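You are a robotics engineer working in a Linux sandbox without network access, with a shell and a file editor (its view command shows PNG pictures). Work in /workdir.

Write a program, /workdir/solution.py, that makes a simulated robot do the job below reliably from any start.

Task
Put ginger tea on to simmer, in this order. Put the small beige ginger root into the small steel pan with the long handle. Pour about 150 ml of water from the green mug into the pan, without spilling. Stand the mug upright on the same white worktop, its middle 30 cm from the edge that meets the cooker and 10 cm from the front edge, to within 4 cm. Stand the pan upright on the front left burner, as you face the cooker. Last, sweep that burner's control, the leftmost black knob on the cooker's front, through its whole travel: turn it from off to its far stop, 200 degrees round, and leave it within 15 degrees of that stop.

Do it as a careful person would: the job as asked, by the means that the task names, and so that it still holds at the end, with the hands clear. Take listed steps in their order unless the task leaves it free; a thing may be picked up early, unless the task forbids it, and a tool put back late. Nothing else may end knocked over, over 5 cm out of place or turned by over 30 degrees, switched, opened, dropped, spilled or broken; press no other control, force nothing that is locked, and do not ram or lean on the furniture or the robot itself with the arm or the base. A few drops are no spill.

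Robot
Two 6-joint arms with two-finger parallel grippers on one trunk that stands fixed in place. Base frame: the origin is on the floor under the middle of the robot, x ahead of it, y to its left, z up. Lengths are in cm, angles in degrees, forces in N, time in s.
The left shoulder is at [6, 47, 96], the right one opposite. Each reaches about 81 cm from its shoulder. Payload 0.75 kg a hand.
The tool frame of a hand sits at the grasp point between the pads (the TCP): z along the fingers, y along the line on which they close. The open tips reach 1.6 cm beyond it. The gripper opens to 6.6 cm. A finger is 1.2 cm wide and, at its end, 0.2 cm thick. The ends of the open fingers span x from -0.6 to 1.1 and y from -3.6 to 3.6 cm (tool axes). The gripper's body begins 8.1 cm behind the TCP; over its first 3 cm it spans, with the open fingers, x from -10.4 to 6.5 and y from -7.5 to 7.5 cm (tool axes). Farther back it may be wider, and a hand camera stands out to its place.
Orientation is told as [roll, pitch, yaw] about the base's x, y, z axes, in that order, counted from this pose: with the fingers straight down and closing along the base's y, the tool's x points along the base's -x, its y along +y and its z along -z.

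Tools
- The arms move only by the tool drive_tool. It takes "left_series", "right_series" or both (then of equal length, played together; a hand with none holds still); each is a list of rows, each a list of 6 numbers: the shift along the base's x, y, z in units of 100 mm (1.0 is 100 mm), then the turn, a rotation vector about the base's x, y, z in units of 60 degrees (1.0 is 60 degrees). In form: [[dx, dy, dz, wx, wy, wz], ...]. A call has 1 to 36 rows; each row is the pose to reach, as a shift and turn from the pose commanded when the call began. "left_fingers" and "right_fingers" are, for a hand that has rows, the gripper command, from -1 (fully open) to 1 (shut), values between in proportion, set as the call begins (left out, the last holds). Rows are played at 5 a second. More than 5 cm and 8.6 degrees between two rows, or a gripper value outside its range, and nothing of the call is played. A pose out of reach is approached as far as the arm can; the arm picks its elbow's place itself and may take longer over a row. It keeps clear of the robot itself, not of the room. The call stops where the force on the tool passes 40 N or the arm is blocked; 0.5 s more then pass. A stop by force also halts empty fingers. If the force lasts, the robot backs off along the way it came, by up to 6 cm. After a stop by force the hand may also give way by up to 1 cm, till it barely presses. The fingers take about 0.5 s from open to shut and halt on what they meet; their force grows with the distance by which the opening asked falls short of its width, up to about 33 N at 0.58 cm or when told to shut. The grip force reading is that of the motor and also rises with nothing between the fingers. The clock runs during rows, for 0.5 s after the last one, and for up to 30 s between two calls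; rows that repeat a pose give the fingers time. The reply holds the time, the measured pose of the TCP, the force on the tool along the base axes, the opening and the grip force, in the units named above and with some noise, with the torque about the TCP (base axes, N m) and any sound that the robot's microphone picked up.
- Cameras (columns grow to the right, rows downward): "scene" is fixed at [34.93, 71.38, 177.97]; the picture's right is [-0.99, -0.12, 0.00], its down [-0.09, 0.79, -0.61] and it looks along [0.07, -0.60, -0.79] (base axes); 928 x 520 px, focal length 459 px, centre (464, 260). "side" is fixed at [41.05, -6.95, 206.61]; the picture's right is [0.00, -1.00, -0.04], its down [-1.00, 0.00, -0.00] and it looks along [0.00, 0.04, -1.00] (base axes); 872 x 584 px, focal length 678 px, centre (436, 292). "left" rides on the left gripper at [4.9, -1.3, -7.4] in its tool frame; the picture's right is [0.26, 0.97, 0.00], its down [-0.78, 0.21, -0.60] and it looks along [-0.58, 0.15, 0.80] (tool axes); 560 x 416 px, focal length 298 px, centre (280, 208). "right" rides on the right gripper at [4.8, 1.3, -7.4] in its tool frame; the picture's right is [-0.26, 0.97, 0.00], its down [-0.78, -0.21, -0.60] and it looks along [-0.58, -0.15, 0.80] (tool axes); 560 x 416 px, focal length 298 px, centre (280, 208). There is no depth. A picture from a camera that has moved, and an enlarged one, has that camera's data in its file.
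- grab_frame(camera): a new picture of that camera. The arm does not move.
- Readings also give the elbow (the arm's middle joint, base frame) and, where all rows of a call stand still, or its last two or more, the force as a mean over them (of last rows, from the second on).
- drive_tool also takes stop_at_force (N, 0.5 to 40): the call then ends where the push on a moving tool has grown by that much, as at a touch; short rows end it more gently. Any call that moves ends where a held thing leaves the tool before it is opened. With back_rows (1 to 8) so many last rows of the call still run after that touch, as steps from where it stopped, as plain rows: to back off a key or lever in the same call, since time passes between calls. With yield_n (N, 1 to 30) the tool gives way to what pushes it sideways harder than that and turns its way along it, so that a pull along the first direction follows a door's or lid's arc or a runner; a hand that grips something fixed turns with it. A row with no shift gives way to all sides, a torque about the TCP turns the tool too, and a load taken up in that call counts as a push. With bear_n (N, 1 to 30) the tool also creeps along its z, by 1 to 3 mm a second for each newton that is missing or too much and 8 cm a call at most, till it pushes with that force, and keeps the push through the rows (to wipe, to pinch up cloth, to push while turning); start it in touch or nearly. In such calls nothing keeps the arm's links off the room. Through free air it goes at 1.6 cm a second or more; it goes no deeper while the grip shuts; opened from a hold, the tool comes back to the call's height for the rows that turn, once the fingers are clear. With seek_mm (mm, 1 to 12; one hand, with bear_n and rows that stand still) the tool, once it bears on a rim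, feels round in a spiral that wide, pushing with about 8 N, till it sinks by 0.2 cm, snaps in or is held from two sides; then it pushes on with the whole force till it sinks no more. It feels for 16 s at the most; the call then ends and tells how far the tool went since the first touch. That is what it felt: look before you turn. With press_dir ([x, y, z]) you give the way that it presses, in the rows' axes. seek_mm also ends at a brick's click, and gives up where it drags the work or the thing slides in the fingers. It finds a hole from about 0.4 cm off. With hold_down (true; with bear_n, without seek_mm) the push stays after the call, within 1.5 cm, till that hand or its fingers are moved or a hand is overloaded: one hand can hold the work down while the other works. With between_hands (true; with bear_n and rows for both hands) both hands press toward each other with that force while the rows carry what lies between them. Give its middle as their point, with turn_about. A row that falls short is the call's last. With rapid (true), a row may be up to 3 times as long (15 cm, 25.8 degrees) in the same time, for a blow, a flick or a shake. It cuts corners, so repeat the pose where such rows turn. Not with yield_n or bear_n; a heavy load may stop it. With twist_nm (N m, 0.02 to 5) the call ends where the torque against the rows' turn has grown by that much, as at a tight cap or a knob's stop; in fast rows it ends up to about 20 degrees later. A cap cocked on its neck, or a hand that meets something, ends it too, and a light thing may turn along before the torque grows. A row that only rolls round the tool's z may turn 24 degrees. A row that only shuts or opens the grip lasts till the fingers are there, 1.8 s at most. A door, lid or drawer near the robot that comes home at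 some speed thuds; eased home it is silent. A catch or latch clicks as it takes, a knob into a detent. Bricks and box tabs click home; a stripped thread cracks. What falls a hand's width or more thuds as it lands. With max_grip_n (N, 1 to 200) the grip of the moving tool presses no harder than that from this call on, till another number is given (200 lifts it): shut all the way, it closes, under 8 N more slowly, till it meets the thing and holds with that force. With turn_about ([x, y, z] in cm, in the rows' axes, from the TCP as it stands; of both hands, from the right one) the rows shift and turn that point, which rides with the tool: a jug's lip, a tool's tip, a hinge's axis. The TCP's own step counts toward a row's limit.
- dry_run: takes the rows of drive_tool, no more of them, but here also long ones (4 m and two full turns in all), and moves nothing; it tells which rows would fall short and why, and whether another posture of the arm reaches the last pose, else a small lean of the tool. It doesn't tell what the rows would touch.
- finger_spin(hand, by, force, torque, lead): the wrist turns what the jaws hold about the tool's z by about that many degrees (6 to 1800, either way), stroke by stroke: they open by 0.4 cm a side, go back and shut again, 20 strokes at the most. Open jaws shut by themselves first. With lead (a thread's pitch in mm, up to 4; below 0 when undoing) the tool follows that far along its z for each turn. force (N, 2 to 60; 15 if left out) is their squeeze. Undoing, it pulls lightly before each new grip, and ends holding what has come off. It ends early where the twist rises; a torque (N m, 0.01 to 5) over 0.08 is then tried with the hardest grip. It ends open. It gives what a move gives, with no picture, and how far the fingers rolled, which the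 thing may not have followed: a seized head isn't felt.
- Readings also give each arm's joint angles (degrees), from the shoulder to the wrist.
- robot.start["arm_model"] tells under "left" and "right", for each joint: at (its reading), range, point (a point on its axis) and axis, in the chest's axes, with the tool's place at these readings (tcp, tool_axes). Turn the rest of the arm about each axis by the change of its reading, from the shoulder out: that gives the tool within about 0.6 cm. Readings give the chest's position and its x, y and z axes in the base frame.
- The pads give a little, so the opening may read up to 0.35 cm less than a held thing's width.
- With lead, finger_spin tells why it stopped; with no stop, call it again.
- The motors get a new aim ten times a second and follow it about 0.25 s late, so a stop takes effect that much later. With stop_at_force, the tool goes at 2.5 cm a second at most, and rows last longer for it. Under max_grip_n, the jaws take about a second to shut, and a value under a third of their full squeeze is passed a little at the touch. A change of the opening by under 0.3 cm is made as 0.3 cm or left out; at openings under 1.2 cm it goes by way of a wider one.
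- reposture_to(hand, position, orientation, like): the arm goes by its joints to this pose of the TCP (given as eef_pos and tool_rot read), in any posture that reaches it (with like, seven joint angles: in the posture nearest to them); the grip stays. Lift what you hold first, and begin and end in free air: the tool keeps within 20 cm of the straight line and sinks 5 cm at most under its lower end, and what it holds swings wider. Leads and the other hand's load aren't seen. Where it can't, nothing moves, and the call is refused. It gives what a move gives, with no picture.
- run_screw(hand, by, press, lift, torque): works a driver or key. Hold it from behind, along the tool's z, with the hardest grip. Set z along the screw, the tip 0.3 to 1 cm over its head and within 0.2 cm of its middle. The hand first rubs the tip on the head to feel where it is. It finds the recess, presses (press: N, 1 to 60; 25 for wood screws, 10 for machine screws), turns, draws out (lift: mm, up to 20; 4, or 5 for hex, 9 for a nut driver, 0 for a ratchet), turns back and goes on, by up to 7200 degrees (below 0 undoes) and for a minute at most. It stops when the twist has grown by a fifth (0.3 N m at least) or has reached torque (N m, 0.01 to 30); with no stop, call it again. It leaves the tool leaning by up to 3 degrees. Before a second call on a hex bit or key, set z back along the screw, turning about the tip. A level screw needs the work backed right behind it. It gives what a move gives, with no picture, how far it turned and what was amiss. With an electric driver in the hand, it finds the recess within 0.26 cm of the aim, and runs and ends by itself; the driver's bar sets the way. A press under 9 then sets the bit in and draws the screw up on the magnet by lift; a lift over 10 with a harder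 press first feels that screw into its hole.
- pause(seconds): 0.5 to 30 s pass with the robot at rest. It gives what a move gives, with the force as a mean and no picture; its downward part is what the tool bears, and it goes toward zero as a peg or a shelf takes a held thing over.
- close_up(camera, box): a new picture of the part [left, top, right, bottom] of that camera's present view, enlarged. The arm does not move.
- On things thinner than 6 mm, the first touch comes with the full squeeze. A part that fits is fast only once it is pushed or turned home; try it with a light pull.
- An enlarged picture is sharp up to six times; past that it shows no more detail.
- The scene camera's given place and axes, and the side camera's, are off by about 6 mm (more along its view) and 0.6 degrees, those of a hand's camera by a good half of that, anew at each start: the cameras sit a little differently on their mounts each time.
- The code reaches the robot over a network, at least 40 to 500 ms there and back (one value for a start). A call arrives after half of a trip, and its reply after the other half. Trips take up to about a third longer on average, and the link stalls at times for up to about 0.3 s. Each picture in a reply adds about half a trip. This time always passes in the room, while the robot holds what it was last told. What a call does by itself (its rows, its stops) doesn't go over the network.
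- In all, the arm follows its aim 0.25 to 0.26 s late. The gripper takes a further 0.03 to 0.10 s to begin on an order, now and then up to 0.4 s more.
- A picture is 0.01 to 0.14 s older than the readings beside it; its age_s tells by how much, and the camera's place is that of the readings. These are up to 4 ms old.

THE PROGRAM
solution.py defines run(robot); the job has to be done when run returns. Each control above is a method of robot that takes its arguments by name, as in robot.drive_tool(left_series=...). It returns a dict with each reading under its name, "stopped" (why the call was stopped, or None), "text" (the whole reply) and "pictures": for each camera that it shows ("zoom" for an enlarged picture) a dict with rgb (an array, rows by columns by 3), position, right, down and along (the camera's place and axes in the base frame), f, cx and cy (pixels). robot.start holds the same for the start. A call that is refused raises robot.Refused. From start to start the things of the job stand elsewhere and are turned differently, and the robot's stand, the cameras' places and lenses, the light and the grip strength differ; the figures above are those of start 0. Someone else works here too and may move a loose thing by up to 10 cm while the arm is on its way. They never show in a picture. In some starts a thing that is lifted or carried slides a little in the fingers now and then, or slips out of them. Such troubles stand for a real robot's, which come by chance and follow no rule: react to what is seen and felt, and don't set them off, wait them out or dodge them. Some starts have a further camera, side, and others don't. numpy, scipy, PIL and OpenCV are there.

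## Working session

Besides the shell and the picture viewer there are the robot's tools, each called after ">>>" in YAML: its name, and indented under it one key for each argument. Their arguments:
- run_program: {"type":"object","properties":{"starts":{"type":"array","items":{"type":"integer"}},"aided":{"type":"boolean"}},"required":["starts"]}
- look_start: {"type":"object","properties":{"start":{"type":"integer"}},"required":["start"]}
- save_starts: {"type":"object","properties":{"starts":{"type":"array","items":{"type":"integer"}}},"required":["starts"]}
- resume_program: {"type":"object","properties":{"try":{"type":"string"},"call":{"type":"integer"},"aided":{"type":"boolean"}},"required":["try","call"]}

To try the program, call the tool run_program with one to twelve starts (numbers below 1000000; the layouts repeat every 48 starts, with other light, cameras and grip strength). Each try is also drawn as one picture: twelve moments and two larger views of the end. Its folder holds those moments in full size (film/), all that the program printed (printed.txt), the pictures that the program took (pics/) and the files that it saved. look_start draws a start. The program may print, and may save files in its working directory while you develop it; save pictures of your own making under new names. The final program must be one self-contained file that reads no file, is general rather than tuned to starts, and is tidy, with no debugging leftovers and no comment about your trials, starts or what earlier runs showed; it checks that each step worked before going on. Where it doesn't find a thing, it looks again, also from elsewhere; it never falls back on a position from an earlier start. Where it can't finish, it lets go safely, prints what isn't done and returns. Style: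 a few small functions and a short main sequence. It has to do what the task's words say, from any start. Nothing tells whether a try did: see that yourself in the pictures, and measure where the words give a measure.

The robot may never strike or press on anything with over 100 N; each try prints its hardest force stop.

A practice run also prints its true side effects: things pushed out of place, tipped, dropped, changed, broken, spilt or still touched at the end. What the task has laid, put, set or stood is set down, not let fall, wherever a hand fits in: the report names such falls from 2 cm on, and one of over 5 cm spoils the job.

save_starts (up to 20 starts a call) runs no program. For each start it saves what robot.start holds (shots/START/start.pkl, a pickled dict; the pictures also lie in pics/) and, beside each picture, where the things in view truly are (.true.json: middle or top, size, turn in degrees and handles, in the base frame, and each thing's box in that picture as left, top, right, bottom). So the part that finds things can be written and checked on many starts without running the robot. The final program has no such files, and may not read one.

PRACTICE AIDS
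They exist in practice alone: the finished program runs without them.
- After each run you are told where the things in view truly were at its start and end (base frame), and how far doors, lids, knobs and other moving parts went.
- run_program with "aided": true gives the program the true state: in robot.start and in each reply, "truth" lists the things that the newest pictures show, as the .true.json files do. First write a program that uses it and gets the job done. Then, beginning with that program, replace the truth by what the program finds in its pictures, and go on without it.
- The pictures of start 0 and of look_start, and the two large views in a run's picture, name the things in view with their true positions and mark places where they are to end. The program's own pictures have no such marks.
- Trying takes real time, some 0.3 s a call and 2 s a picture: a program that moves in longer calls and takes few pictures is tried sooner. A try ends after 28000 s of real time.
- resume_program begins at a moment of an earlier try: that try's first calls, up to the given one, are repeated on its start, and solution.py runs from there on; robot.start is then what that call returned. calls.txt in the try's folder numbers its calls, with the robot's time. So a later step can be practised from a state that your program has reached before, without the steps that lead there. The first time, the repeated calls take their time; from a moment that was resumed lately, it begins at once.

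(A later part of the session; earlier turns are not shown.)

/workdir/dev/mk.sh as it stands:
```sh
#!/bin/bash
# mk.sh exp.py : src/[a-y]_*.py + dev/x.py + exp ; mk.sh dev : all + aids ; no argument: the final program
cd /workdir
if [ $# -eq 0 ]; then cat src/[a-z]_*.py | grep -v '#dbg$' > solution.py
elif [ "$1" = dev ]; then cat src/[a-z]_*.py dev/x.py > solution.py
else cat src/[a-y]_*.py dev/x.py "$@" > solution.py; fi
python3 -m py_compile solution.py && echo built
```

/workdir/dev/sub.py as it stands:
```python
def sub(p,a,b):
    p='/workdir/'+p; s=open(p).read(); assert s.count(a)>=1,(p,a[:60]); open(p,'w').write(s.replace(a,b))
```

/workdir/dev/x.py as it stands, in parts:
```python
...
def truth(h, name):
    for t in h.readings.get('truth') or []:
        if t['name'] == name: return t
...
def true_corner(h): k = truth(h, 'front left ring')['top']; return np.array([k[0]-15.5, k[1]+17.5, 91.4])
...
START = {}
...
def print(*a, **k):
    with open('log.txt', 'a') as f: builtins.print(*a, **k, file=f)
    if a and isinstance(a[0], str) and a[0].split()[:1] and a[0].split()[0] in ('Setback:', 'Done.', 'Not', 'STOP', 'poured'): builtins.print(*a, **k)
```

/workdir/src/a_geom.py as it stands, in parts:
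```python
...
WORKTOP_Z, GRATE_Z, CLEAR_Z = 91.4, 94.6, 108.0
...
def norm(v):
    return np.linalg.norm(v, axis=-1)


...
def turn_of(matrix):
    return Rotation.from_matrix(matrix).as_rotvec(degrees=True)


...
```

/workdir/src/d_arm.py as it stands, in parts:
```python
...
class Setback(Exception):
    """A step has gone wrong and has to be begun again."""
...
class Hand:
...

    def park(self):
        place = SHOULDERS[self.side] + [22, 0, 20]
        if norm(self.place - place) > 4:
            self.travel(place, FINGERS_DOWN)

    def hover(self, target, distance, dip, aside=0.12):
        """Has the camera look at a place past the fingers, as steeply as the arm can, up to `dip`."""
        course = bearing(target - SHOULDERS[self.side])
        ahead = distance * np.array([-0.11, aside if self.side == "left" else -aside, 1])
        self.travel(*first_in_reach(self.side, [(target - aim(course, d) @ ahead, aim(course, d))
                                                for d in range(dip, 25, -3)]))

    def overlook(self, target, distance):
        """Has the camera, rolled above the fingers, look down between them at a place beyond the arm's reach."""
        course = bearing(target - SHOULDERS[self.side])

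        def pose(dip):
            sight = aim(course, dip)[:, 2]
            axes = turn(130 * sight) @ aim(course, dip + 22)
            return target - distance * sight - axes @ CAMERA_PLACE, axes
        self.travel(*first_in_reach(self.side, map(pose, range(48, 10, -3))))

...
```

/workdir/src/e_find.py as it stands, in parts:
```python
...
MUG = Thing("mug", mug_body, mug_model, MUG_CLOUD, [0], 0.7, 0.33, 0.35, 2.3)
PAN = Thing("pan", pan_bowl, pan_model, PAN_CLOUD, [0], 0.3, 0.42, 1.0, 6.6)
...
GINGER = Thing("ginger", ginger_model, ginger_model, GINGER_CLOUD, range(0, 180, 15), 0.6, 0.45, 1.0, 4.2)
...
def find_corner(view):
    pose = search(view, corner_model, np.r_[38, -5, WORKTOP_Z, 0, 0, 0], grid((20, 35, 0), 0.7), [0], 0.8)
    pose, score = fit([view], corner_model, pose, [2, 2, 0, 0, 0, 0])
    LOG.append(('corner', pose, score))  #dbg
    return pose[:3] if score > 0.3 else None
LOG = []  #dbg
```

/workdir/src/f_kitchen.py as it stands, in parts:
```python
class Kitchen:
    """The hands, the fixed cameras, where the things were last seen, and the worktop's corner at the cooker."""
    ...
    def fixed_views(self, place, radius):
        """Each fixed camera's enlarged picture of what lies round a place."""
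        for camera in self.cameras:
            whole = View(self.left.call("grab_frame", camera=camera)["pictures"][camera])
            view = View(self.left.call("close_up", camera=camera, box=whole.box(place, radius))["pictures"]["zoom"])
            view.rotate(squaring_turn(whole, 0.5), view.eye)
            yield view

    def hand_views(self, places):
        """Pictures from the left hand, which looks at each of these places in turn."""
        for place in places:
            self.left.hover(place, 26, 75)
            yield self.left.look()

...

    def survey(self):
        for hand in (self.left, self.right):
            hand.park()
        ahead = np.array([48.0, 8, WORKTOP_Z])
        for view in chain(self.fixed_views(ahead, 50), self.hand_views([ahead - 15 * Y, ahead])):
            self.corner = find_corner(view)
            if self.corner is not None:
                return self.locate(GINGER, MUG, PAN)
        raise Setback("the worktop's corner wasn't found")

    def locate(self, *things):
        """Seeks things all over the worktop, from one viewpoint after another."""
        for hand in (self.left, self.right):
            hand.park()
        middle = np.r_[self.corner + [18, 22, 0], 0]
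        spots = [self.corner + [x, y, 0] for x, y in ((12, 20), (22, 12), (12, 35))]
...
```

```bash
cd /workdir; cat src/g_ginger.py src/h_mug.py
```

```text
# ---------------------------------------------------------------- the ginger

def ginger_grip(ginger, axes):
    """The tool's place with the fingertips beside the root, a little past its middle, just short of the worktop."""
    tips = ginger[:3] + 1.4 * heading(bearing(-axes[:, 0])) + (0.45 + 2.3 * abs(axes[2, 1]) - 0.6 * axes[2, 0]) * Z
    return tips - 1.6 * axes[:, 2] * [0.5, 0.5, 1]


def ginger_approach(side, ginger, obstacles):
    """Tool axes that come at the root steeply and lengthwise, as far as reach and its neighbours allow."""
    toward = bearing(ginger[:3] - SHOULDERS[side])
    along = toward + (ginger[3] - toward + 90) % 180 - 90
    cloud = hand_cloud(4.8)
    options = []
    for askew, dip, bank in product(range(-24, 25, 8), range(45, 95, 7), (-12, 0, 12)):
        axes = turn(heading(along + askew) * bank) @ aim(along + askew, dip)
        way = [ginger_grip(ginger, axes) - back * axes[:, 2] for back in (0, 4, 8)]
        if in_reach(side, way[0], axes):
            room = min(clearance(place + cloud @ axes.T, obstacles) for place in way)
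            options.append((room - (askew / 30) ** 2 - abs(bank) / 40 - abs(dip - 78) / 80, axes))
    if not options:
        raise Setback("the ginger is out of reach")
    return max(options, key=lambda option: option[0])[1]


def take_ginger(kitchen):
    hand = kitchen.left
    ginger, _ = kitchen.look_down(hand, GINGER, Z, 12, 80)
    axes = ginger_approach(hand.side, ginger, kitchen.obstacles(MUG, PAN))
    hand.move(ginger_grip(ginger, axes) - 10 * axes[:, 2], axes)
    hand.move(ginger_grip(ginger, axes) - 4 * axes[:, 2], axes, within=0.4)
    view = hand.look()
    ginger = search(view, ginger_model, ginger, grid((2, 2, 0), 0.3), [0], 0.4)
    ginger, score = fit([view], ginger_model, ginger, [2, 2, 1, 10, 0, 0], 0.6)
    print('near', ginger[:4], round(score, 2), turn_of(hand.skew))  #dbg
    if score < 0.35:
        raise Setback("the ginger isn't before the fingers")
    place = ginger_grip(ginger, axes)
    hand.move(place + 1.5 * Z, axes, speed=5, within=0.35, left_fingers=-0.45)
    hand.move(place, axes, speed=3, within=0.35)
    print('at ginger', hand.place - place, hand.reading('wrist_force'))  #dbg
    hand.grasp(GINGER, ginger, 20)
    print('gripped', hand.place - place, hand.opening)  #dbg
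    if hand.opening > 3.3:
        hand.let_go(5 * Z)
        raise Setback("the fingers have caught more than the ginger")
    del kitchen.poses["ginger"]
    hand.move(hand.place - 6 * axes[:, 2], speed=6)


def release_pose(hand, pan):
    """The tool's lowest pose over the pan's middle: the hand's camera stays above the rim, the root above the floor."""
    course = bearing(pan[:3] - SHOULDERS[hand.side])
    root = hand.hold[0] + GINGER_CLOUD @ hand.hold[1].T

    def lowest(dip):
        axes = aim(course, dip)
        return pan[:3] + max(PAN_HEIGHT + 0.2 - CAMERA_PLACE @ axes[2], 0.3 - (root @ axes[2]).min()) * Z, axes
    return first_in_reach(hand.side, map(lowest, range(68, 30, -1)))


def ginger_in_pan(kitchen):
    """Whether a patch much yellower than the steel shows in the pan's opening."""
    pan, view = kitchen.look_down(kitchen.left, BOWL, 3 * Z, 21, 70)
    opening = np.zeros_like(view.hidden)
    cv2.fillConvexPoly(opening, view.project(placed(tube(6.3, PAN_HEIGHT, PAN_HEIGHT), pan)).astype(np.int32), 1)
    red, _, blue = cv2.GaussianBlur(view.rgb, (0, 0), 1)[(opening > 0) & (view.hidden == 0)].T
    yellow = (red - blue) / (red + 10)
    print('ginger area', (yellow > np.median(yellow) + 0.28).sum() / view.scale(pan[:3]) ** 2)  #dbg
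    return (yellow > np.median(yellow) + 0.28).sum() > 3 * view.scale(pan[:3]) ** 2


def put_ginger(kitchen):
    hand = kitchen.left
    if "ginger" not in kitchen.poses:
        if ginger_in_pan(kitchen):
            return
        kitchen.locate(GINGER)
    take_ginger(kitchen)
    pan, _ = kitchen.look_down(hand, BOWL, 4 * Z, 19, 70, aside=0.75)
    place, axes = release_pose(hand, pan)
    hand.move(np.r_[place[:2], pan[2] + 14], axes, within=0.6)
    hand.move(place + 2.5 * Z, axes, speed=6, within=0.4)
    hand.move(place, axes, speed=3)
    print('release', place - pan[:3], hand.place - place, 'dip', round(angle_between(Z, axes[:, 2]) - 90))  #dbg
    hand.let_go(12 * Z)
    if not ginger_in_pan(kitchen):
        raise Setback("the ginger doesn't show in the pan")


# ---------------------------------------------------------------- the water

def water_depth(view, mug):
    """How far below the rim the bluish waterline shows on the mug's far wall, and how plainly."""
    red, _, blue = np.moveaxis(np.log(view.rgb + 5), -1, 0)
    depths = np.arange(0.8, MUG_DEPTH + 0.5, 0.025)
    rim = mug[:3] + MUG_HEIGHT * Z + MUG_BORE * heading(bearing(mug[:3] - view.eye) + np.linspace(-85, 85, 41))

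    def strongest_step(lean):
        tint = sample(2 * blue - 3 * red, view.project(rim + depths[:, None, None] * (lean - Z))).mean(1)
        step = ndimage.gaussian_filter1d(tint, 3, order=1, mode="nearest") * 7.5
        return depths[step.argmax()], step.max() * np.exp(-0.5 * (norm(lean) / 0.12) ** 2)
    return max(map(strongest_step, grid((0.085, 0.085, 0), 0.01)), key=lambda found: found[1])


def tilt_holding(volume):
    """The tilt at which the mug just holds so many ml."""
    return np.interp(volume, (0, 154, 207, 260, 342), (80, 54, 45, 31, 0))


def measure_water(kitchen):
    """How many ml the mug holds; None if no waterline shows."""
    hand = kitchen.left
    for distance, dip in ((14, 86), (17, 78), (11, 86)):
        mug, view = kitchen.look_down(hand, MUG, 2.5 * X + 7 * Z, distance, dip)
        zoomed = hand.close_up(view, mug[:3] + 7 * Z, 5)
        mug, score = fit([view, zoomed], mug_model, mug, [1, 1, 1, 5, 0, 0], 0.3)
        depth, plain = water_depth(zoomed, mug)
        print('water', mug[:4], round(score, 2), 'depth', round(depth, 2), round(plain, 2), 'ml', round((MUG_DEPTH - depth) * np.pi * MUG_BORE ** 2))  #dbg
        if plain > np.interp(depth, (5, 7.5), (0.25, 0.1)):
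            return (MUG_DEPTH - depth) * np.pi * MUG_BORE ** 2
    return None


def mug_grip(mug, back):
    """One finger goes through the ear, rolled to its slant, so that the mug stays hooked if the grip slackens."""
    axes = axes_of(mug) @ turn(17 * Y) @ aim(98, 23)
    return placed(np.array([7.05, 0, 4.85]), mug) + (2.4 - back) * axes[:, 2], axes


def hooked(axes):
    """How the mug sits in the hand when it has these axes there: the ear's bend is between the fingers."""
    return -axes @ [7.0, 0, 5.5], axes


def take_mug(kitchen):
    hand, mug = kitchen.left, kitchen.poses["mug"]
    hand.travel(*mug_grip(mug, 10))
    for back, reach in ((6, 2.4), (2.8, 1)):
        view = hand.look()
        spots = [mug, *candidates(view, mug_model, mug, grid([reach] * 3, 0.3), [0], 0.3, 3)]
        mug, score = best_fit(view, mug_model, spots, [2, 2, 2, 0.5, 0.5, 0.5], 0.6)
        print('near', mug, round(score, 2), turn_of(hand.skew))  #dbg
        if score < 0.3:
            raise Setback("the mug isn't before the fingers")
        hand.move(*mug_grip(mug, back), speed=5, within=0.25, left_fingers=0.12)
    kitchen.poses["mug"] = mug
    hand.move(*mug_grip(mug, 0), speed=3, left_fingers=0.35)
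    hand.grasp(MUG, mug, 200)
    hand.hold = hooked(HOOKED_AXES)
    hand.move(hand.place + 4 * Z, speed=4, within=1.5)


def pouring_pose(hand, pan, tilt, rise=0.0):
    """The mug leans to the left, with its lowest edge over the pan as well as its lip: water runs down to it."""
    course = bearing(pan[:3] - SHOULDERS[hand.side])
    ahead, left = heading(course), heading(course + 90)
    lean = turn(-ahead * tilt)
    aside = MUG_HEIGHT / 2 * np.sin(np.radians(max(tilt, 30))) + 0.6
    edge = pan[:3] - aside * left - 0.3 * rise * ahead + (PAN_HEIGHT + 0.6 + rise) * Z
    return hand.bringing(edge - MUG_RADIUS * lean @ left, lean @ turn(Z * (course + 246)))


def check_pan(kitchen, view):
    stands = kitchen.poses["pan"]
    handle, score = fit([view.without_cooker(kitchen.corner)], pan_handle, stands, [2, 2, 0, 0, 0, 0])
    print('handle', round(norm(handle[:2] - stands[:2]), 1), round(score, 2), end=' ')  #dbg
    if score < 0.2 or norm(handle[:2] - stands[:2]) > 2:
        raise Setback("the pan has been moved")


def watch_mug(kitchen, pan):
    """The right hand's camera tells how the mug leans in the left hand. Gives the pan's place for that arm."""
    hand, stands = kitchen.left, kitchen.poses["pan"]
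    shift = np.r_[stands[:3] - pan[:3], 0, 0, 0]
    view = kitchen.right.look(level=False)
    check_pan(kitchen, view)
    view = kitchen.right.close_up(view, placed(5 * Z, hand.held_pose() + shift), 11)
    spots = [search(view, mug_body, hand.held_pose(turn(slip)) + shift, grid((3, 3, 3), 0.5), [0], 0.5)
             for slip in (0 * Y, 10 * Y, 20 * Y, -10 * Y, 10 * Z, -10 * Z)]
    mug, _ = best_fit(view, mug_body, spots, [2, 2, 2, 0, 12, 12], 0.8)
    mug, score = fit([view], mug_body, mug, [2, 2, 2, 0, 12, 12], 0.5)
    if score < 0.3:
        raise Setback("the mug doesn't show in the hand")
    hand.hold = hooked(turn(swing_between(HOOKED_AXES[:, 2], hand.axes.T @ axes_of(mug)[:, 2])) @ HOOKED_AXES)
    middles = placed(4.75 * Z, hand.held_pose()), placed(4.75 * Z, mug)
    new = stands + np.r_[middles[0] - middles[1], 0, 0, 0]  #dbg
    print('watch', round(score, 2), 'tilt', round(norm(mug[4:]), 1), 'slid', turn_of(hand.hold[1] @ HOOKED_AXES.T).round(), 'pan', (new[:3] - pan[:3]).round(1), true_tilt(hand, MUG), *(true_error(hand, np.r_[mug[:3], hand.held_pose()[3:]], stands) or ()))  #dbg
    return stands + np.r_[middles[0] - middles[1], 0, 0, 0]


def tip_mug(hand, pan, goal, step, rise=lambda tilt: 0):
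    """Tilts the mug over the pan, `step` degrees a row."""
    for _ in range(3):
        tilt = norm(hand.held_pose()[4:])
        tilts = np.linspace(tilt, goal, int(abs(goal - tilt) / step) + 2)[1:]
        first, *rest = (pouring_pose(hand, pan, t, rise(t)) for t in (*tilts, goal))
        hand.play(between((hand.place, hand.axes), first, 1, 4) + rest)
        if abs(norm(hand.held_pose()[4:]) - goal) < 4:
            return
    raise Setback("the mug can't be tilted")


def pour(kitchen, volume):
    hand, pan = kitchen.left, kitchen.poses["pan"]
    ready, last = tilt_holding(volume) - 9, tilt_holding(kitchen.water_to_keep) - 1
    place, axes = pouring_pose(hand, pan, 20, rise=4.5)
    hand.move(np.r_[hand.place[:2], place[2] - 2], speed=6)
    hand.move(place, axes, speed=9, within=1.5)
    show(hand)  #dbg
    for rise in (2, 0.3):
        pan = watch_mug(kitchen, pan)
        hand.move(*pouring_pose(hand, pan, ready, rise), speed=6, within=0.6)
    for goal in ((ready + last) / 2, last - 5, last):
        pan = watch_mug(kitchen, pan)
        tip_mug(hand, pan, goal, 1.0)
    hand.call("pause", seconds=2)
    show(hand); watch_mug(kitchen, pan); print('aimed', round(last, 1))  #dbg
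    tip_mug(hand, pan, 20, 3.8, lambda tilt: min(4, max(last - tilt, 0) / 8))
    watch_mug(kitchen, pan)


def stand_mug(kitchen, goal):
    """The tool comes down as it took the mug, which lands on its edge and is rolled upright as the grip eases."""
    hand = kitchen.left
    stand = np.r_[goal[:2] - 0.9 * heading(EAR_COURSE)[:2], kitchen.poses["mug"][2], EAR_COURSE, 0, 0]
    place, axes = hand.taken_at
    place = np.r_[placed(7 * X, stand)[:2], place[2]]
    axes = turn(Z * (EAR_COURSE - bearing(axes @ HOOKED_AXES[:, 0]))) @ axes
    hanging = pose_of(place + axes @ hand.hold[0], axes @ hand.hold[1])
    shift = np.r_[stand[:2] - hanging[:2], max(stand[2] - placed(MUG.cloud, hanging)[:, 2].min() - 0.6, 0)]
    hand.set_down(place + shift, axes)
    show(hand); print(shift, true_tilt(hand, MUG))  #dbg
    hand.move(place, axes, speed=2, left_fingers=0.45)
    print('rolled', hand.place - place, true_tilt(hand, MUG))  #dbg
    kitchen.poses["mug"] = stand
    hand.let_go(-7 * hand.axes[:, 2])


def add_water(kitchen):
    goal = kitchen.corner + [10, 30, 0]
    for _ in range(4):
        volume = measure_water(kitchen)
        if kitchen.water_to_keep is None:
            if volume is None:
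                raise Setback("no water shows in the mug")
            kitchen.water_to_keep = volume - 150
        short = volume is not None and volume > kitchen.water_to_keep + 30
        if not short and norm(kitchen.poses["mug"][:2] - goal[:2]) < 2.8:
            print('poured', kitchen.water_to_keep + 150 - (volume or 0))  #dbg
            kitchen.right.park()
            return kitchen.left.park()
        if short:
            kitchen.overlook_pan()
        take_mug(kitchen)
        if short:
            pour(kitchen, volume)
        stand_mug(kitchen, goal)
    raise Setback("the mug isn't emptied enough or isn't in its place")
```

```bash
cd /workdir; cat src/i_pan.py src/k_knob.py src/z_main.py dev/x.py; cat dev/e22.py
```

```text
# ---------------------------------------------------------------- the pan

def find_burner(kitchen):
    """The middle of the burner nearest to the worktop's corner, level with its grate."""
    hand, near = kitchen.right, np.r_[kitchen.corner + [15, -17, 0.2], 0, 0, 0]
    for distance, dip in ((24, 85), (17, 70), (30, 75)):
        hand.hover(near[:3] - 2 * X, distance, dip)
        view = hand.look()
        ring = search(view, burner_model, near, grid((8, 8, 0), 0.25), [0], 0.35)
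        print('burner', ring[:3] - kitchen.corner, contrast(view, burner_model, ring, np.zeros((1, 3)), 0.35), turn_of(hand.skew))  #dbg
        if contrast(view, burner_model, ring, np.zeros((1, 3)), 0.35)[0] > 0.55:
            return np.r_[ring[:2], GRATE_Z]
    raise Setback("the burner wasn't found")


def pan_grip(pan, dip, back=0.0, above=0.0, roll=90):
    """One finger lies along the top of the handle and one under it, so that the pan can't swing down."""
    place = pan[:3] + (15.5 + back) * heading(pan[3]) + (7.3 + 0.24 * back + above) * Z
    return place, aim(pan[3] + 180, dip) @ turn(Z * roll)


def take_pan(kitchen):
    """The hand dips more than the handle slopes, so that its body clears the cooker's grate."""
    hand = kitchen.right

    def go_and_look(pan):
        hand.travel(*first_in_reach(hand.side, (pan_grip(pan, dip, 8.5, 7, roll=0) for dip in (50, 45, 40, 35, 30))))
        return hand.look()

    pan, _ = kitchen.inspect(hand, PAN, go_and_look)
    hand.move(*pan_grip(pan, 32, 11, 3), speed=14)
    hand.move(*pan_grip(pan, 27, 9), speed=6, within=0.4)
    show(hand, 'near')  #dbg
    view = hand.look()
    seen = search(view, pan_handle_end_on, pan, grid((1.8, 1.8, 1.5), 0.3), [0], 0.2)
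    seen, score = fit([view], pan_handle_end_on, seen, [0.5, 0.5, 0.5, 0, 0, 0], 0.4)
    print('handle', seen[:3] - pan[:3], round(score, 2), turn_of(hand.skew))  #dbg
    if score < 0.2:
        raise Setback("the pan's handle isn't before the fingers")
    for back in (8, 2):
        hand.move(*pan_grip(seen, 27, back), speed=5, within=0.4)
    hand.move(*pan_grip(seen, 27), speed=3)
    print('at handle', hand.place - pan_grip(seen, 27)[0], hand.reading('wrist_force'))  #dbg
    hand.grasp(PAN, seen, 200)
    show(hand, 'grip'); print(true_tilt(hand, PAN))  #dbg
    return seen[:2] - pan[:2]


def lift_pan(kitchen):
    """A stretched arm can't lift the pan, so it slides it nearer first, short of the cooker."""
    hand, pan = kitchen.right, kitchen.poses["pan"]
    back = heading(pan[3])
    slide = min(norm(hand.span) - 46, (pan[1] - kitchen.corner[1] - PAN_RADIUS - 2) / max(-back[1], 0.1))
    if slide > 0:
        hand.move(hand.place + slide * back + Z, speed=4)
        hand.taken_at = hand.place, hand.axes
        kitchen.poses["pan"] = pan + np.r_[slide * back, 0, 0, 0]
    hand.move(hand.place + 6 * Z + 1.5 * back, speed=5, within=8)
    hand.move(hand.place + 10 * Z + 3 * back, turn(np.cross(Z, back) * 12) @ hand.axes, speed=6, within=3)
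    show(hand, 'lifted'); print(true_tilt(hand, PAN))  #dbg


def stand_pan(kitchen, shift):
    """The pan hangs a little nose down from the fingers; it comes level again as it is lowered."""
    hand, goal = kitchen.right, kitchen.pan_goal + np.r_[shift, 0, 0, 0, 0]
    hand.set_down(*pan_grip(goal, 15, above=0.4))
    print('down', true_tilt(hand, PAN))  #dbg
    kitchen.poses["pan"] = kitchen.pan_goal = goal
    hand.let_go(-10 * hand.axes[:, 2])


def retake_pan(kitchen):
    """Takes the handle again where the hand has let go of it."""
    hand = kitchen.right
    hand.travel(*pan_grip(kitchen.pan_goal, 15, 13, 8))
    for back in (11, 2, 0):
        hand.move(*pan_grip(kitchen.pan_goal, 15, back, 0.4), speed=6, within=0.5)
    hand.grasp(PAN, kitchen.pan_goal, 200)
    show(hand, 'retaken')  #dbg
    hand.move(hand.place + 8 * Z, speed=5)


def put_pan(kitchen):
    if kitchen.poses["pan"][1] > kitchen.corner[1]:
        kitchen.burner = find_burner(kitchen)
        kitchen.pan_goal = np.r_[kitchen.burner, HANDLE_COURSE, 0, 0]
        shift = take_pan(kitchen)
        lift_pan(kitchen)
        stand_pan(kitchen, shift)
    for near_enough in (2.2, 3, 4):
        pan, _ = kitchen.look_down(kitchen.right, BOWL, 0 * Z, 24, 85)
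        miss = kitchen.burner[:2] - pan[:2]
        print('off burner', pan[:3] - kitchen.burner)  #dbg
        if norm(miss) < near_enough:
            return
        retake_pan(kitchen)
        stand_pan(kitchen, miss)
    raise Setback("the pan doesn't stand on the burner's middle")


# ---------------------------------------------------------------- the knob

def knob_grip(pivot, swing, back=0.0):
    """The tool's pose on the knob's base, swung about the knob's axis. It dips, to clear the robot's stand."""
    around = turn(-X * swing)
    return pivot + around @ [-2.35 - back, 0, 0.3], around @ aim(0, 47)


def read_knob(hand, pivot, swing, reach):
    """Where the knob near this place stands and how far it is turned."""
    for back, look_swing in ((2.4, swing), (3.6, swing + 12), (5, 10)):
        hand.move(*knob_grip(pivot, look_swing, back), within=0.5, **{f"{hand.side}_fingers": -0.8})
        view = hand.look()
        spots = candidates(view, dial_model, np.r_[pivot, 0, 0, -90], grid([reach] * 3, (0.7, 0.3, 0.3)), [0], 0.3, 3)
        dial, score = best_fit(view, dial_model, spots, [2, 2, 2, 0, 0, 0], 0.5)
        mark = search(view, mark_model, dial, grid((0, 0.16, 0.16), 0.05), range(-60, 300, 4), 0.08)
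        mark, plain = fit([view], mark_model, mark, [0, 0.5, 0.5, 15, 0, 0], 0.12)
        print('knob', dial[:3] - pivot, round(score, 2), 'angle', round(mark[3], 1), round(plain, 2), true_knob(hand))  #dbg
        if min(score, plain) > 0.4:
            return dial[:3], mark[3]
    raise Setback("the knob doesn't show")


def stroke_start(side, pivot):
    """The first swing about the knob's axis at which the wrist keeps away from the shoulder and from its stops."""
    def easy(swing):
        poses = [knob_grip(pivot, swing, back) for back in (0, 3.4)]
        return all(norm(span_of(side, *pose)) > 15 and 0 < postures(side, *pose)[0][6] < 160 for pose in poses)
    return next(filter(easy, range(-25, 10, 5)), 10)


def stroke_knob(hand, pivot, start, swing):
    """Turns the knob by its round base, with a grip so light that it slips at the stop."""
    hand.move(*knob_grip(pivot, start, 1.3), speed=4, within=0.3)
    hand.move(*knob_grip(pivot, start), speed=3)
    hand.touch(X, 3, 5)
    print('at', turn(X * start) @ (hand.place - pivot), hand.reading('wrist_force'))  #dbg
    hand.fingers(0, rows=8, max_grip_n=14)
    place, axes = hand.place, hand.axes
    swings = [*np.linspace(0, swing, int(swing / 4) + 2)[1:], swing]
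    hand.play([(pivot + turn(-X * a) @ (place - pivot), turn(-X * a) @ axes) for a in swings])
    print('turned', round(swing), hand.opening, turn(X * (start + swing)) @ (hand.place - pivot), hand.reading('wrist_force'))  #dbg
    hand.fingers(6.0, rows=4)
    hand.move(hand.place - 3 * X, speed=8)


def turn_knob(kitchen):
    hand = kitchen.right
    pivot = kitchen.corner + [-2.8, -14, -6]
    first = stroke_start(hand.side, pivot)
    hand.travel(*knob_grip(pivot, max(first, 0), 4.5))
    pivot, _ = read_knob(hand, pivot - 1.5 * X, max(first, 0), 3.5)
    aimed_at = 0
    for _ in range(16):
        pivot, angle = read_knob(hand, pivot, first, 1.5)
        if aimed_at > KNOB_TRAVEL + 8 and angle > KNOB_TRAVEL - 6:
            return hand.move(hand.place + 15 * Z)
        swing = np.clip(KNOB_TRAVEL + 12 - angle, 10, 42)
        stroke_knob(hand, pivot, first, swing)
        aimed_at = angle + swing
    raise Setback("the knob hasn't come to its far stop")


# ---------------------------------------------------------------- the job

def attempt(robot, kitchen, step, things):
    """Tries a step a few times. After a setback the hands withdraw and these things are sought anew."""
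    for number in range(4):
        try:
            if number and things:
                kitchen.locate(*things)
            step(kitchen)
            return True
        except (Setback, robot.Refused) as trouble:
            print(f"Setback: {trouble}")
            clear_hands(robot, kitchen)
    return False


def clear_hands(robot, kitchen):
    for hand in (kitchen.left, kitchen.right):
        for _ in range(3):
            try:
                hand.withdraw()
                break
            except (Setback, robot.Refused) as trouble:
                print(f"Setback: {trouble}")


def run(robot):
    START.update(robot.start)  #dbg
    kitchen = Kitchen(robot)
    steps = [("finding the things", Kitchen.survey, ()),
             ("the ginger into the pan", put_ginger, (MUG, PAN)),
             ("the water into the pan and the mug to its place", add_water, (MUG, PAN)),
             ("the pan onto the burner", put_pan, ()),
             ("the knob to its far stop", turn_knob, ())]
    while steps and attempt(robot, kitchen, *steps[0][1:]):
        steps.pop(0)
    clear_hands(robot, kitchen)
    print("Not done: " + "; ".join(step[0] for step in steps) if steps else "Done.")


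# ---- development aids
import pickle
from PIL import Image
np.set_printoptions(precision=2, suppress=True, linewidth=200)
def hands(robot):
    readings = dict(robot.start)
    return Hand(robot, "left", readings), Hand(robot, "right", readings)
def show(h, tag=''):
    L = h.readings; s = h.side
    print(tag, 't', L['t'], s[0], h.place, np.array(L[s+'_tool_rot']), 'F', np.round(L[s+'_wrist_force']), 'w', h.opening, L[s+'_gripper_force'], 'q', np.round(L[s+'_joint angles']), L.get('stopped') or '')
def keep(h, pic, name):
    pickle.dump({'pic': pic, 'state': {k: v for k, v in h.readings.items() if k not in ('pictures', 'arm_model')}, 'skew': h.skew}, open(name+'.pkl', 'wb'))
    Image.fromarray(np.asarray(pic['rgb'])).save(name+'.png')
def snap(h, name, level=True):
    v = h.look(level); keep(h, h.readings['pictures'][h.side], name); return v
def zoom(h, cam, P, r, name=None):
    v = View(START['pictures'][cam]); u, w = v.project(np.asarray(P, float)); s = r*v.scale(np.asarray(P, float))
    box = [max(0, u-s), max(0, w-s), min(v.size[0], u+s), min(v.size[1], w+s)]
    p = h.call('close_up', camera=cam, box=[int(round(b)) for b in box])['pictures']['zoom']
    if name: keep(h, p, name)
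    return View(p)
def truth(h, name):
    for t in h.readings.get('truth') or []:
        if t['name'] == name: return t
def brief(t): return t and {k: v for k, v in t.items() if k not in ('name', 'size', 'box', 'moves', 'axis', 'shut_open')}
def true_corner(h): k = truth(h, 'front left ring')['top']; return np.array([k[0]-15.5, k[1]+17.5, 91.4])
def true_mug(h):
    t = truth(h, 'mug'); return np.r_[np.array(t['centre'][:2])-1.9*heading(t['yaw'])[:2], t['foot_top_z'][0], t['yaw'], 0, 0]
def true_pan(h):
    t = truth(h, 'milk pan'); return np.r_[np.array(t['handles'][0][:2])-16.0*heading(t['yaw'])[:2], t['foot_top_z'][0], t['yaw'], 0, 0]
START = {}
_call = Hand.call
COUNT = [0]
def _logged(self, control, **arguments):
    reply = _call(self, control, **arguments); COUNT[0] += 1
    for cam, pic in reply.get('pictures', {}).items():
        state = {k: v for k, v in self.readings.items() if k not in ('pictures', 'arm_model', 'text')}
        pickle.dump({'pic': pic, 'state': state, 'skew': self.skew, 'cam': cam}, open(f'p{COUNT[0]:03d}.pkl', 'wb'))
    return reply
Hand.call = _logged
def true_knob(h):
    t = truth(h, 'front left knob'); return t and ('true', t['now'])
def true_tilt(h, thing):
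    if 'truth' not in h.readings: return ''
    zoom(h, 'scene', h.place+4*h.axes[:, 2], 17); t = truth(h, {'pan': 'milk pan', 'ginger': 'ginger root'}.get(thing.name, thing.name))
    return t and ('true', t['tilt'], t['foot_top_z'][0])
def true_edge(h, course):
    t = truth(h, 'mug'); p = truth(h, 'milk pan')
    if not (t and p): return None
    a = turn(-heading(course)*t['tilt']) @ turn(Z*(course+180))
    return turn(-Z*course) @ (np.array(t['centre'])-a@[1.9, MUG_RADIUS, 4.75]-true_pan(h)[:3])

def true_error(h, mug, pan):
    t = truth(h, 'mug'); p = truth(h, 'milk pan')
    if not (t and p): return None
    c = bearing(pan[:3]-SHOULDERS['left'])-12; a = axes_of(mug)
    low = mug[:3]+MUG_RADIUS*a@unit(-a[2]*[1, 1, 0])
    return 'err', (turn(-Z*c) @ (mug[:3]+a@[1.9, 0, 4.75]-pan[:3]-np.array(t['centre'])+true_pan(h)[:3])).round(1), 'edge', (turn(-Z*c) @ (low-pan[:3])).round(1)
import builtins
def print(*a, **k):
    with open('log.txt', 'a') as f: builtins.print(*a, **k, file=f)
    if a and isinstance(a[0], str) and a[0].split()[:1] and a[0].split()[0] in ('Setback:', 'Done.', 'Not', 'STOP', 'poured'): builtins.print(*a, **k)

_play = Hand.play
def traced(self, poses, **o):
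    r = _play(self, poses, **o)
    zoom(self, 'scene', self.place + 10*self.axes[:, 2], 22); t = truth(self, 'milk pan')
    print('  ', self.place, np.array(self.readings['right_tool_rot']), 'w', self.opening, 'F', self.reading('wrist_force').round(), t and (t['yaw'], t['tilt'], t['foot_top_z'][0], turn(Z*125) @ (np.array(t['handles'][0]) - self.place)))
    return r

def run(robot):
    robot.start.setdefault('pictures', {})
    K = Kitchen(robot); K.cameras = ['scene']
    r = K.left.call('grab_frame', camera='scene'); START['pictures'] = dict(r['pictures'])
    K.corner = np.array([31.8, 0.8, 91.4]); K.burner = np.array([45.84, -16.45, 94.6]); K.pan_goal = np.r_[K.burner, HANDLE_COURSE, 0, 0]
    K.poses['pan'] = np.array([55.94, 17.55, 91.85, -125.09, 0, 0])
    h = K.right; h.skew = turn([0.01, 0.72, 5.42])
    Hand.play = traced
    h.grasp(PAN, K.poses['pan'], 200)
    lift_pan(K)
    stand_pan(K, np.array([-1.17, -0.17]))
```

```bash
cd /workdir/dev; cat t32.py; cat t6.py; cat pv.py; cat > ed.py <<'EOF'
from sub import sub
sub('src/e_find.py', "return pose[:3] if score > 0.3 else None", "return pose[:3] if score > 0.5 else None")
sub('src/f_kitchen.py', '''    def survey(self):
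        for hand in (self.left, self.right):
            hand.park()
        ahead = np.array([48.0, 8, WORKTOP_Z])
        for view in chain(self.fixed_views(ahead, 50), self.hand_views([ahead - 15 * Y, ahead])):
            self.corner = find_corner(view)
            if self.corner is not None:
                return self.locate(GINGER, MUG, PAN)
        raise Setback("the worktop's corner wasn't found")

    def locate(self, *things):
        """Seeks things all over the worktop, from one viewpoint after another."""
        for hand in (self.left, self.right):
            hand.park()
''', '''    def park(self):
        self.right.park()
        self.left.park()

    def survey(self):
        """Finds the worktop's corner, which counts once a near look shows it where another picture did."""
        self.park()
        ahead = np.array([48.0, 8, WORKTOP_Z])
        spots = [ahead + [-8, y, 0] for y in (-5, -17, 7)]
        for guess in map(find_corner, chain(self.fixed_views(ahead, 50), self.hand_views(spots))):
            if guess is not None:
                self.corner = find_corner(next(self.hand_views([guess + [4, 8, 0]])))
                print('corner', [(p[:2], round(float(s), 2)) for n, p, s in LOG[-2:]], turn_of(self.left.skew))  #dbg
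                if self.corner is not None and norm(self.corner - guess) < 4:
                    return
        raise Setback("the worktop's corner wasn't found")

    def locate(self, *things):
        """Seeks things all over the worktop, from one viewpoint after another."""
        self.park()
''')
sub('src/h_mug.py', '''            kitchen.right.park()
            return kitchen.left.park()
''', '''            return kitchen.park()
''')
EOF
python3 ed.py
cat > e23.py <<'EOF'

def run(robot):
    START.update(robot.start)
    K = Kitchen(robot); K.cameras = ['scene']
    C = true_corner(K.left) if truth(K.left, 'front left ring') else None
    K.survey()
    builtins.print('true', C, [(p[:2] - (C[:2] if C is not None else 0), round(float(s), 2)) for n, p, s in LOG], turn_of(K.left.skew))
EOF
cd ..; dev/mk.sh dev/e23.py
```

```text
from pv import *
import json,re
np.set_printoptions(precision=1,suppress=True,linewidth=200)
eyes=[]
for f in sorted(glob.glob('/workdir/shots/*/start.pkl')):
    s=pickle.load(open(f,'rb')); eyes.append(np.r_[s['pictures']['scene']['position'],'side' in s['pictures']])
eyes=np.array(eyes); print(len(eyes),eyes[:,3].mean()); print(eyes[np.argsort(eyes[:,1])][::3,:3].round().astype(int).tolist())
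def corner(s):
    t=json.load(open(sorted(glob.glob(f'/workdir/shots/{s%48}/**/*scene*.true.json',recursive=True))[0]))
    t=t if isinstance(t,list) else t['things']
    return np.array([x for x in t if x['name']=='front left ring'][0]['top'])[:2]-[15.5,-17.5]
for d in sorted(glob.glob('/workdir/runs/04[69]_*')):
    s=int(d.split('start')[-1]); C=corner(s); out=[]
    fs=sorted(glob.glob(d+'/p*.pkl')); n=0
    for f in fs:
        p=pickle.load(open(f,'rb'))
        if p['cam']=='scene' and not out:
            v=View(p['pic']); v.rotate(squaring_turn(v,.5),v.eye); c=find_corner(v); out.append(('S',v.eye.round(),LOG[-1][1][:2]-C,round(LOG[-1][2],2)))
        if p['cam']=='left':
            v,sk,_,_=hv(p,'left'); c=find_corner(v); out.append(('L',LOG[-1][1][:2]-C,round(LOG[-1][2],2))); break
    print(s,C,*[' '.join(map(str,o)) for o in out],sep=' | ')
from pv import *
import sys, re
ims=[]; run=None
for a in sys.argv[1:]:
    if not re.fullmatch(r'\d+(-\d+)?',a): run=a; continue
    lo,hi=int(a.split('-')[0]),int(a.split('-')[-1])
    for n in range(lo,hi+1):
        try: d=pk(run,n)
        except FileNotFoundError: continue
        im=(255*(np.asarray(d['pic']['rgb'])/255)**.7).astype(np.uint8)
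        im=im[::-1,::-1].copy() if im.shape[:2]==(416,560) else cv2.resize(im,None,fx=416/im.shape[0],fy=416/im.shape[0],interpolation=cv2.INTER_AREA)
        if im.shape[1]>560: k=(im.shape[1]-560)//2; im=im[:,k:k+560].copy()
        cv2.putText(im,run[4:]+' %d'%n,(4,16),0,.6,(255,255,0),2); ims.append(im)
paste(ims,'/workdir/dev/a.png',1700)
import sys; sys.path.insert(0,'/workdir/dev')
from common import *
import common
for f in sorted(glob.glob('/workdir/src/[a-y]_*.py')): exec(compile(open(f).read(),f,'exec'))
def draw(view,model,pose,im=None,col=(255,0,255),k=1,gamma=1):
    if im is None: im=cv2.resize((255*(view.rgb/255)**gamma).astype(np.uint8),None,fx=k,fy=k,interpolation=cv2.INTER_CUBIC)
    for e in placed_edges(view,model,pose):
        px=view.project(e.points)
        for p,s in zip(px,e.seen&view.shows(px)):
            if s: cv2.circle(im,tuple(np.round((p*k-0.5)*16).astype(int)),24,col,-1,cv2.LINE_AA,4)
    return im
def crop(im,view,P,r,k=1,size=None):
    u,v=view.project(np.asarray(P,float))*k; s=int(r*view.scale(np.asarray(P,float))*k)
    out=cv2.getRectSubPix(im,(2*s,2*s),(float(u),float(v)))
    return cv2.resize(out,(size,size),interpolation=cv2.INTER_AREA) if size else out
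def handview(d,h,doubt=3.0):
    v=View(d['pic']); p,R=tool(d,h); v.hide_fingers(p,R,d['state'][h+'_grip_width'])
    E=squaring_turn(v,doubt); v.rotate(E,p); return v,E,p,R
def truemug(t): return np.r_[np.array(t['centre'][:2])-1.9*az(t['yaw'])[:2],t['foot_top_z'][0],t['yaw'],0,0]
def truepan(t): return np.r_[np.array(t['handles'][0][:2])-16.0*az(t['yaw'])[:2],t['foot_top_z'][0],t['yaw'],0,0]
def pk(run,n):
    d=pickle.load(open(sorted(glob.glob(f'/workdir/runs/{run}*'))[-1]+f'/p{n:03d}.pkl','rb')); return d
def hv(d,h,skew=None,level=True):
    v=View(d['pic']); p,R=tool(d,h); v.hide_fingers(p,R,d['state'][h+'_grip_width'])
    sk=d['skew'] if skew is None else skew
    E=R@sk@R.T
    if level: E=squaring_turn(v,3.0)
    v.rotate(E,p); return v,R.T@E@R,p,R
def tr(d,name): return th(d['state']['truth'],name)
built
```

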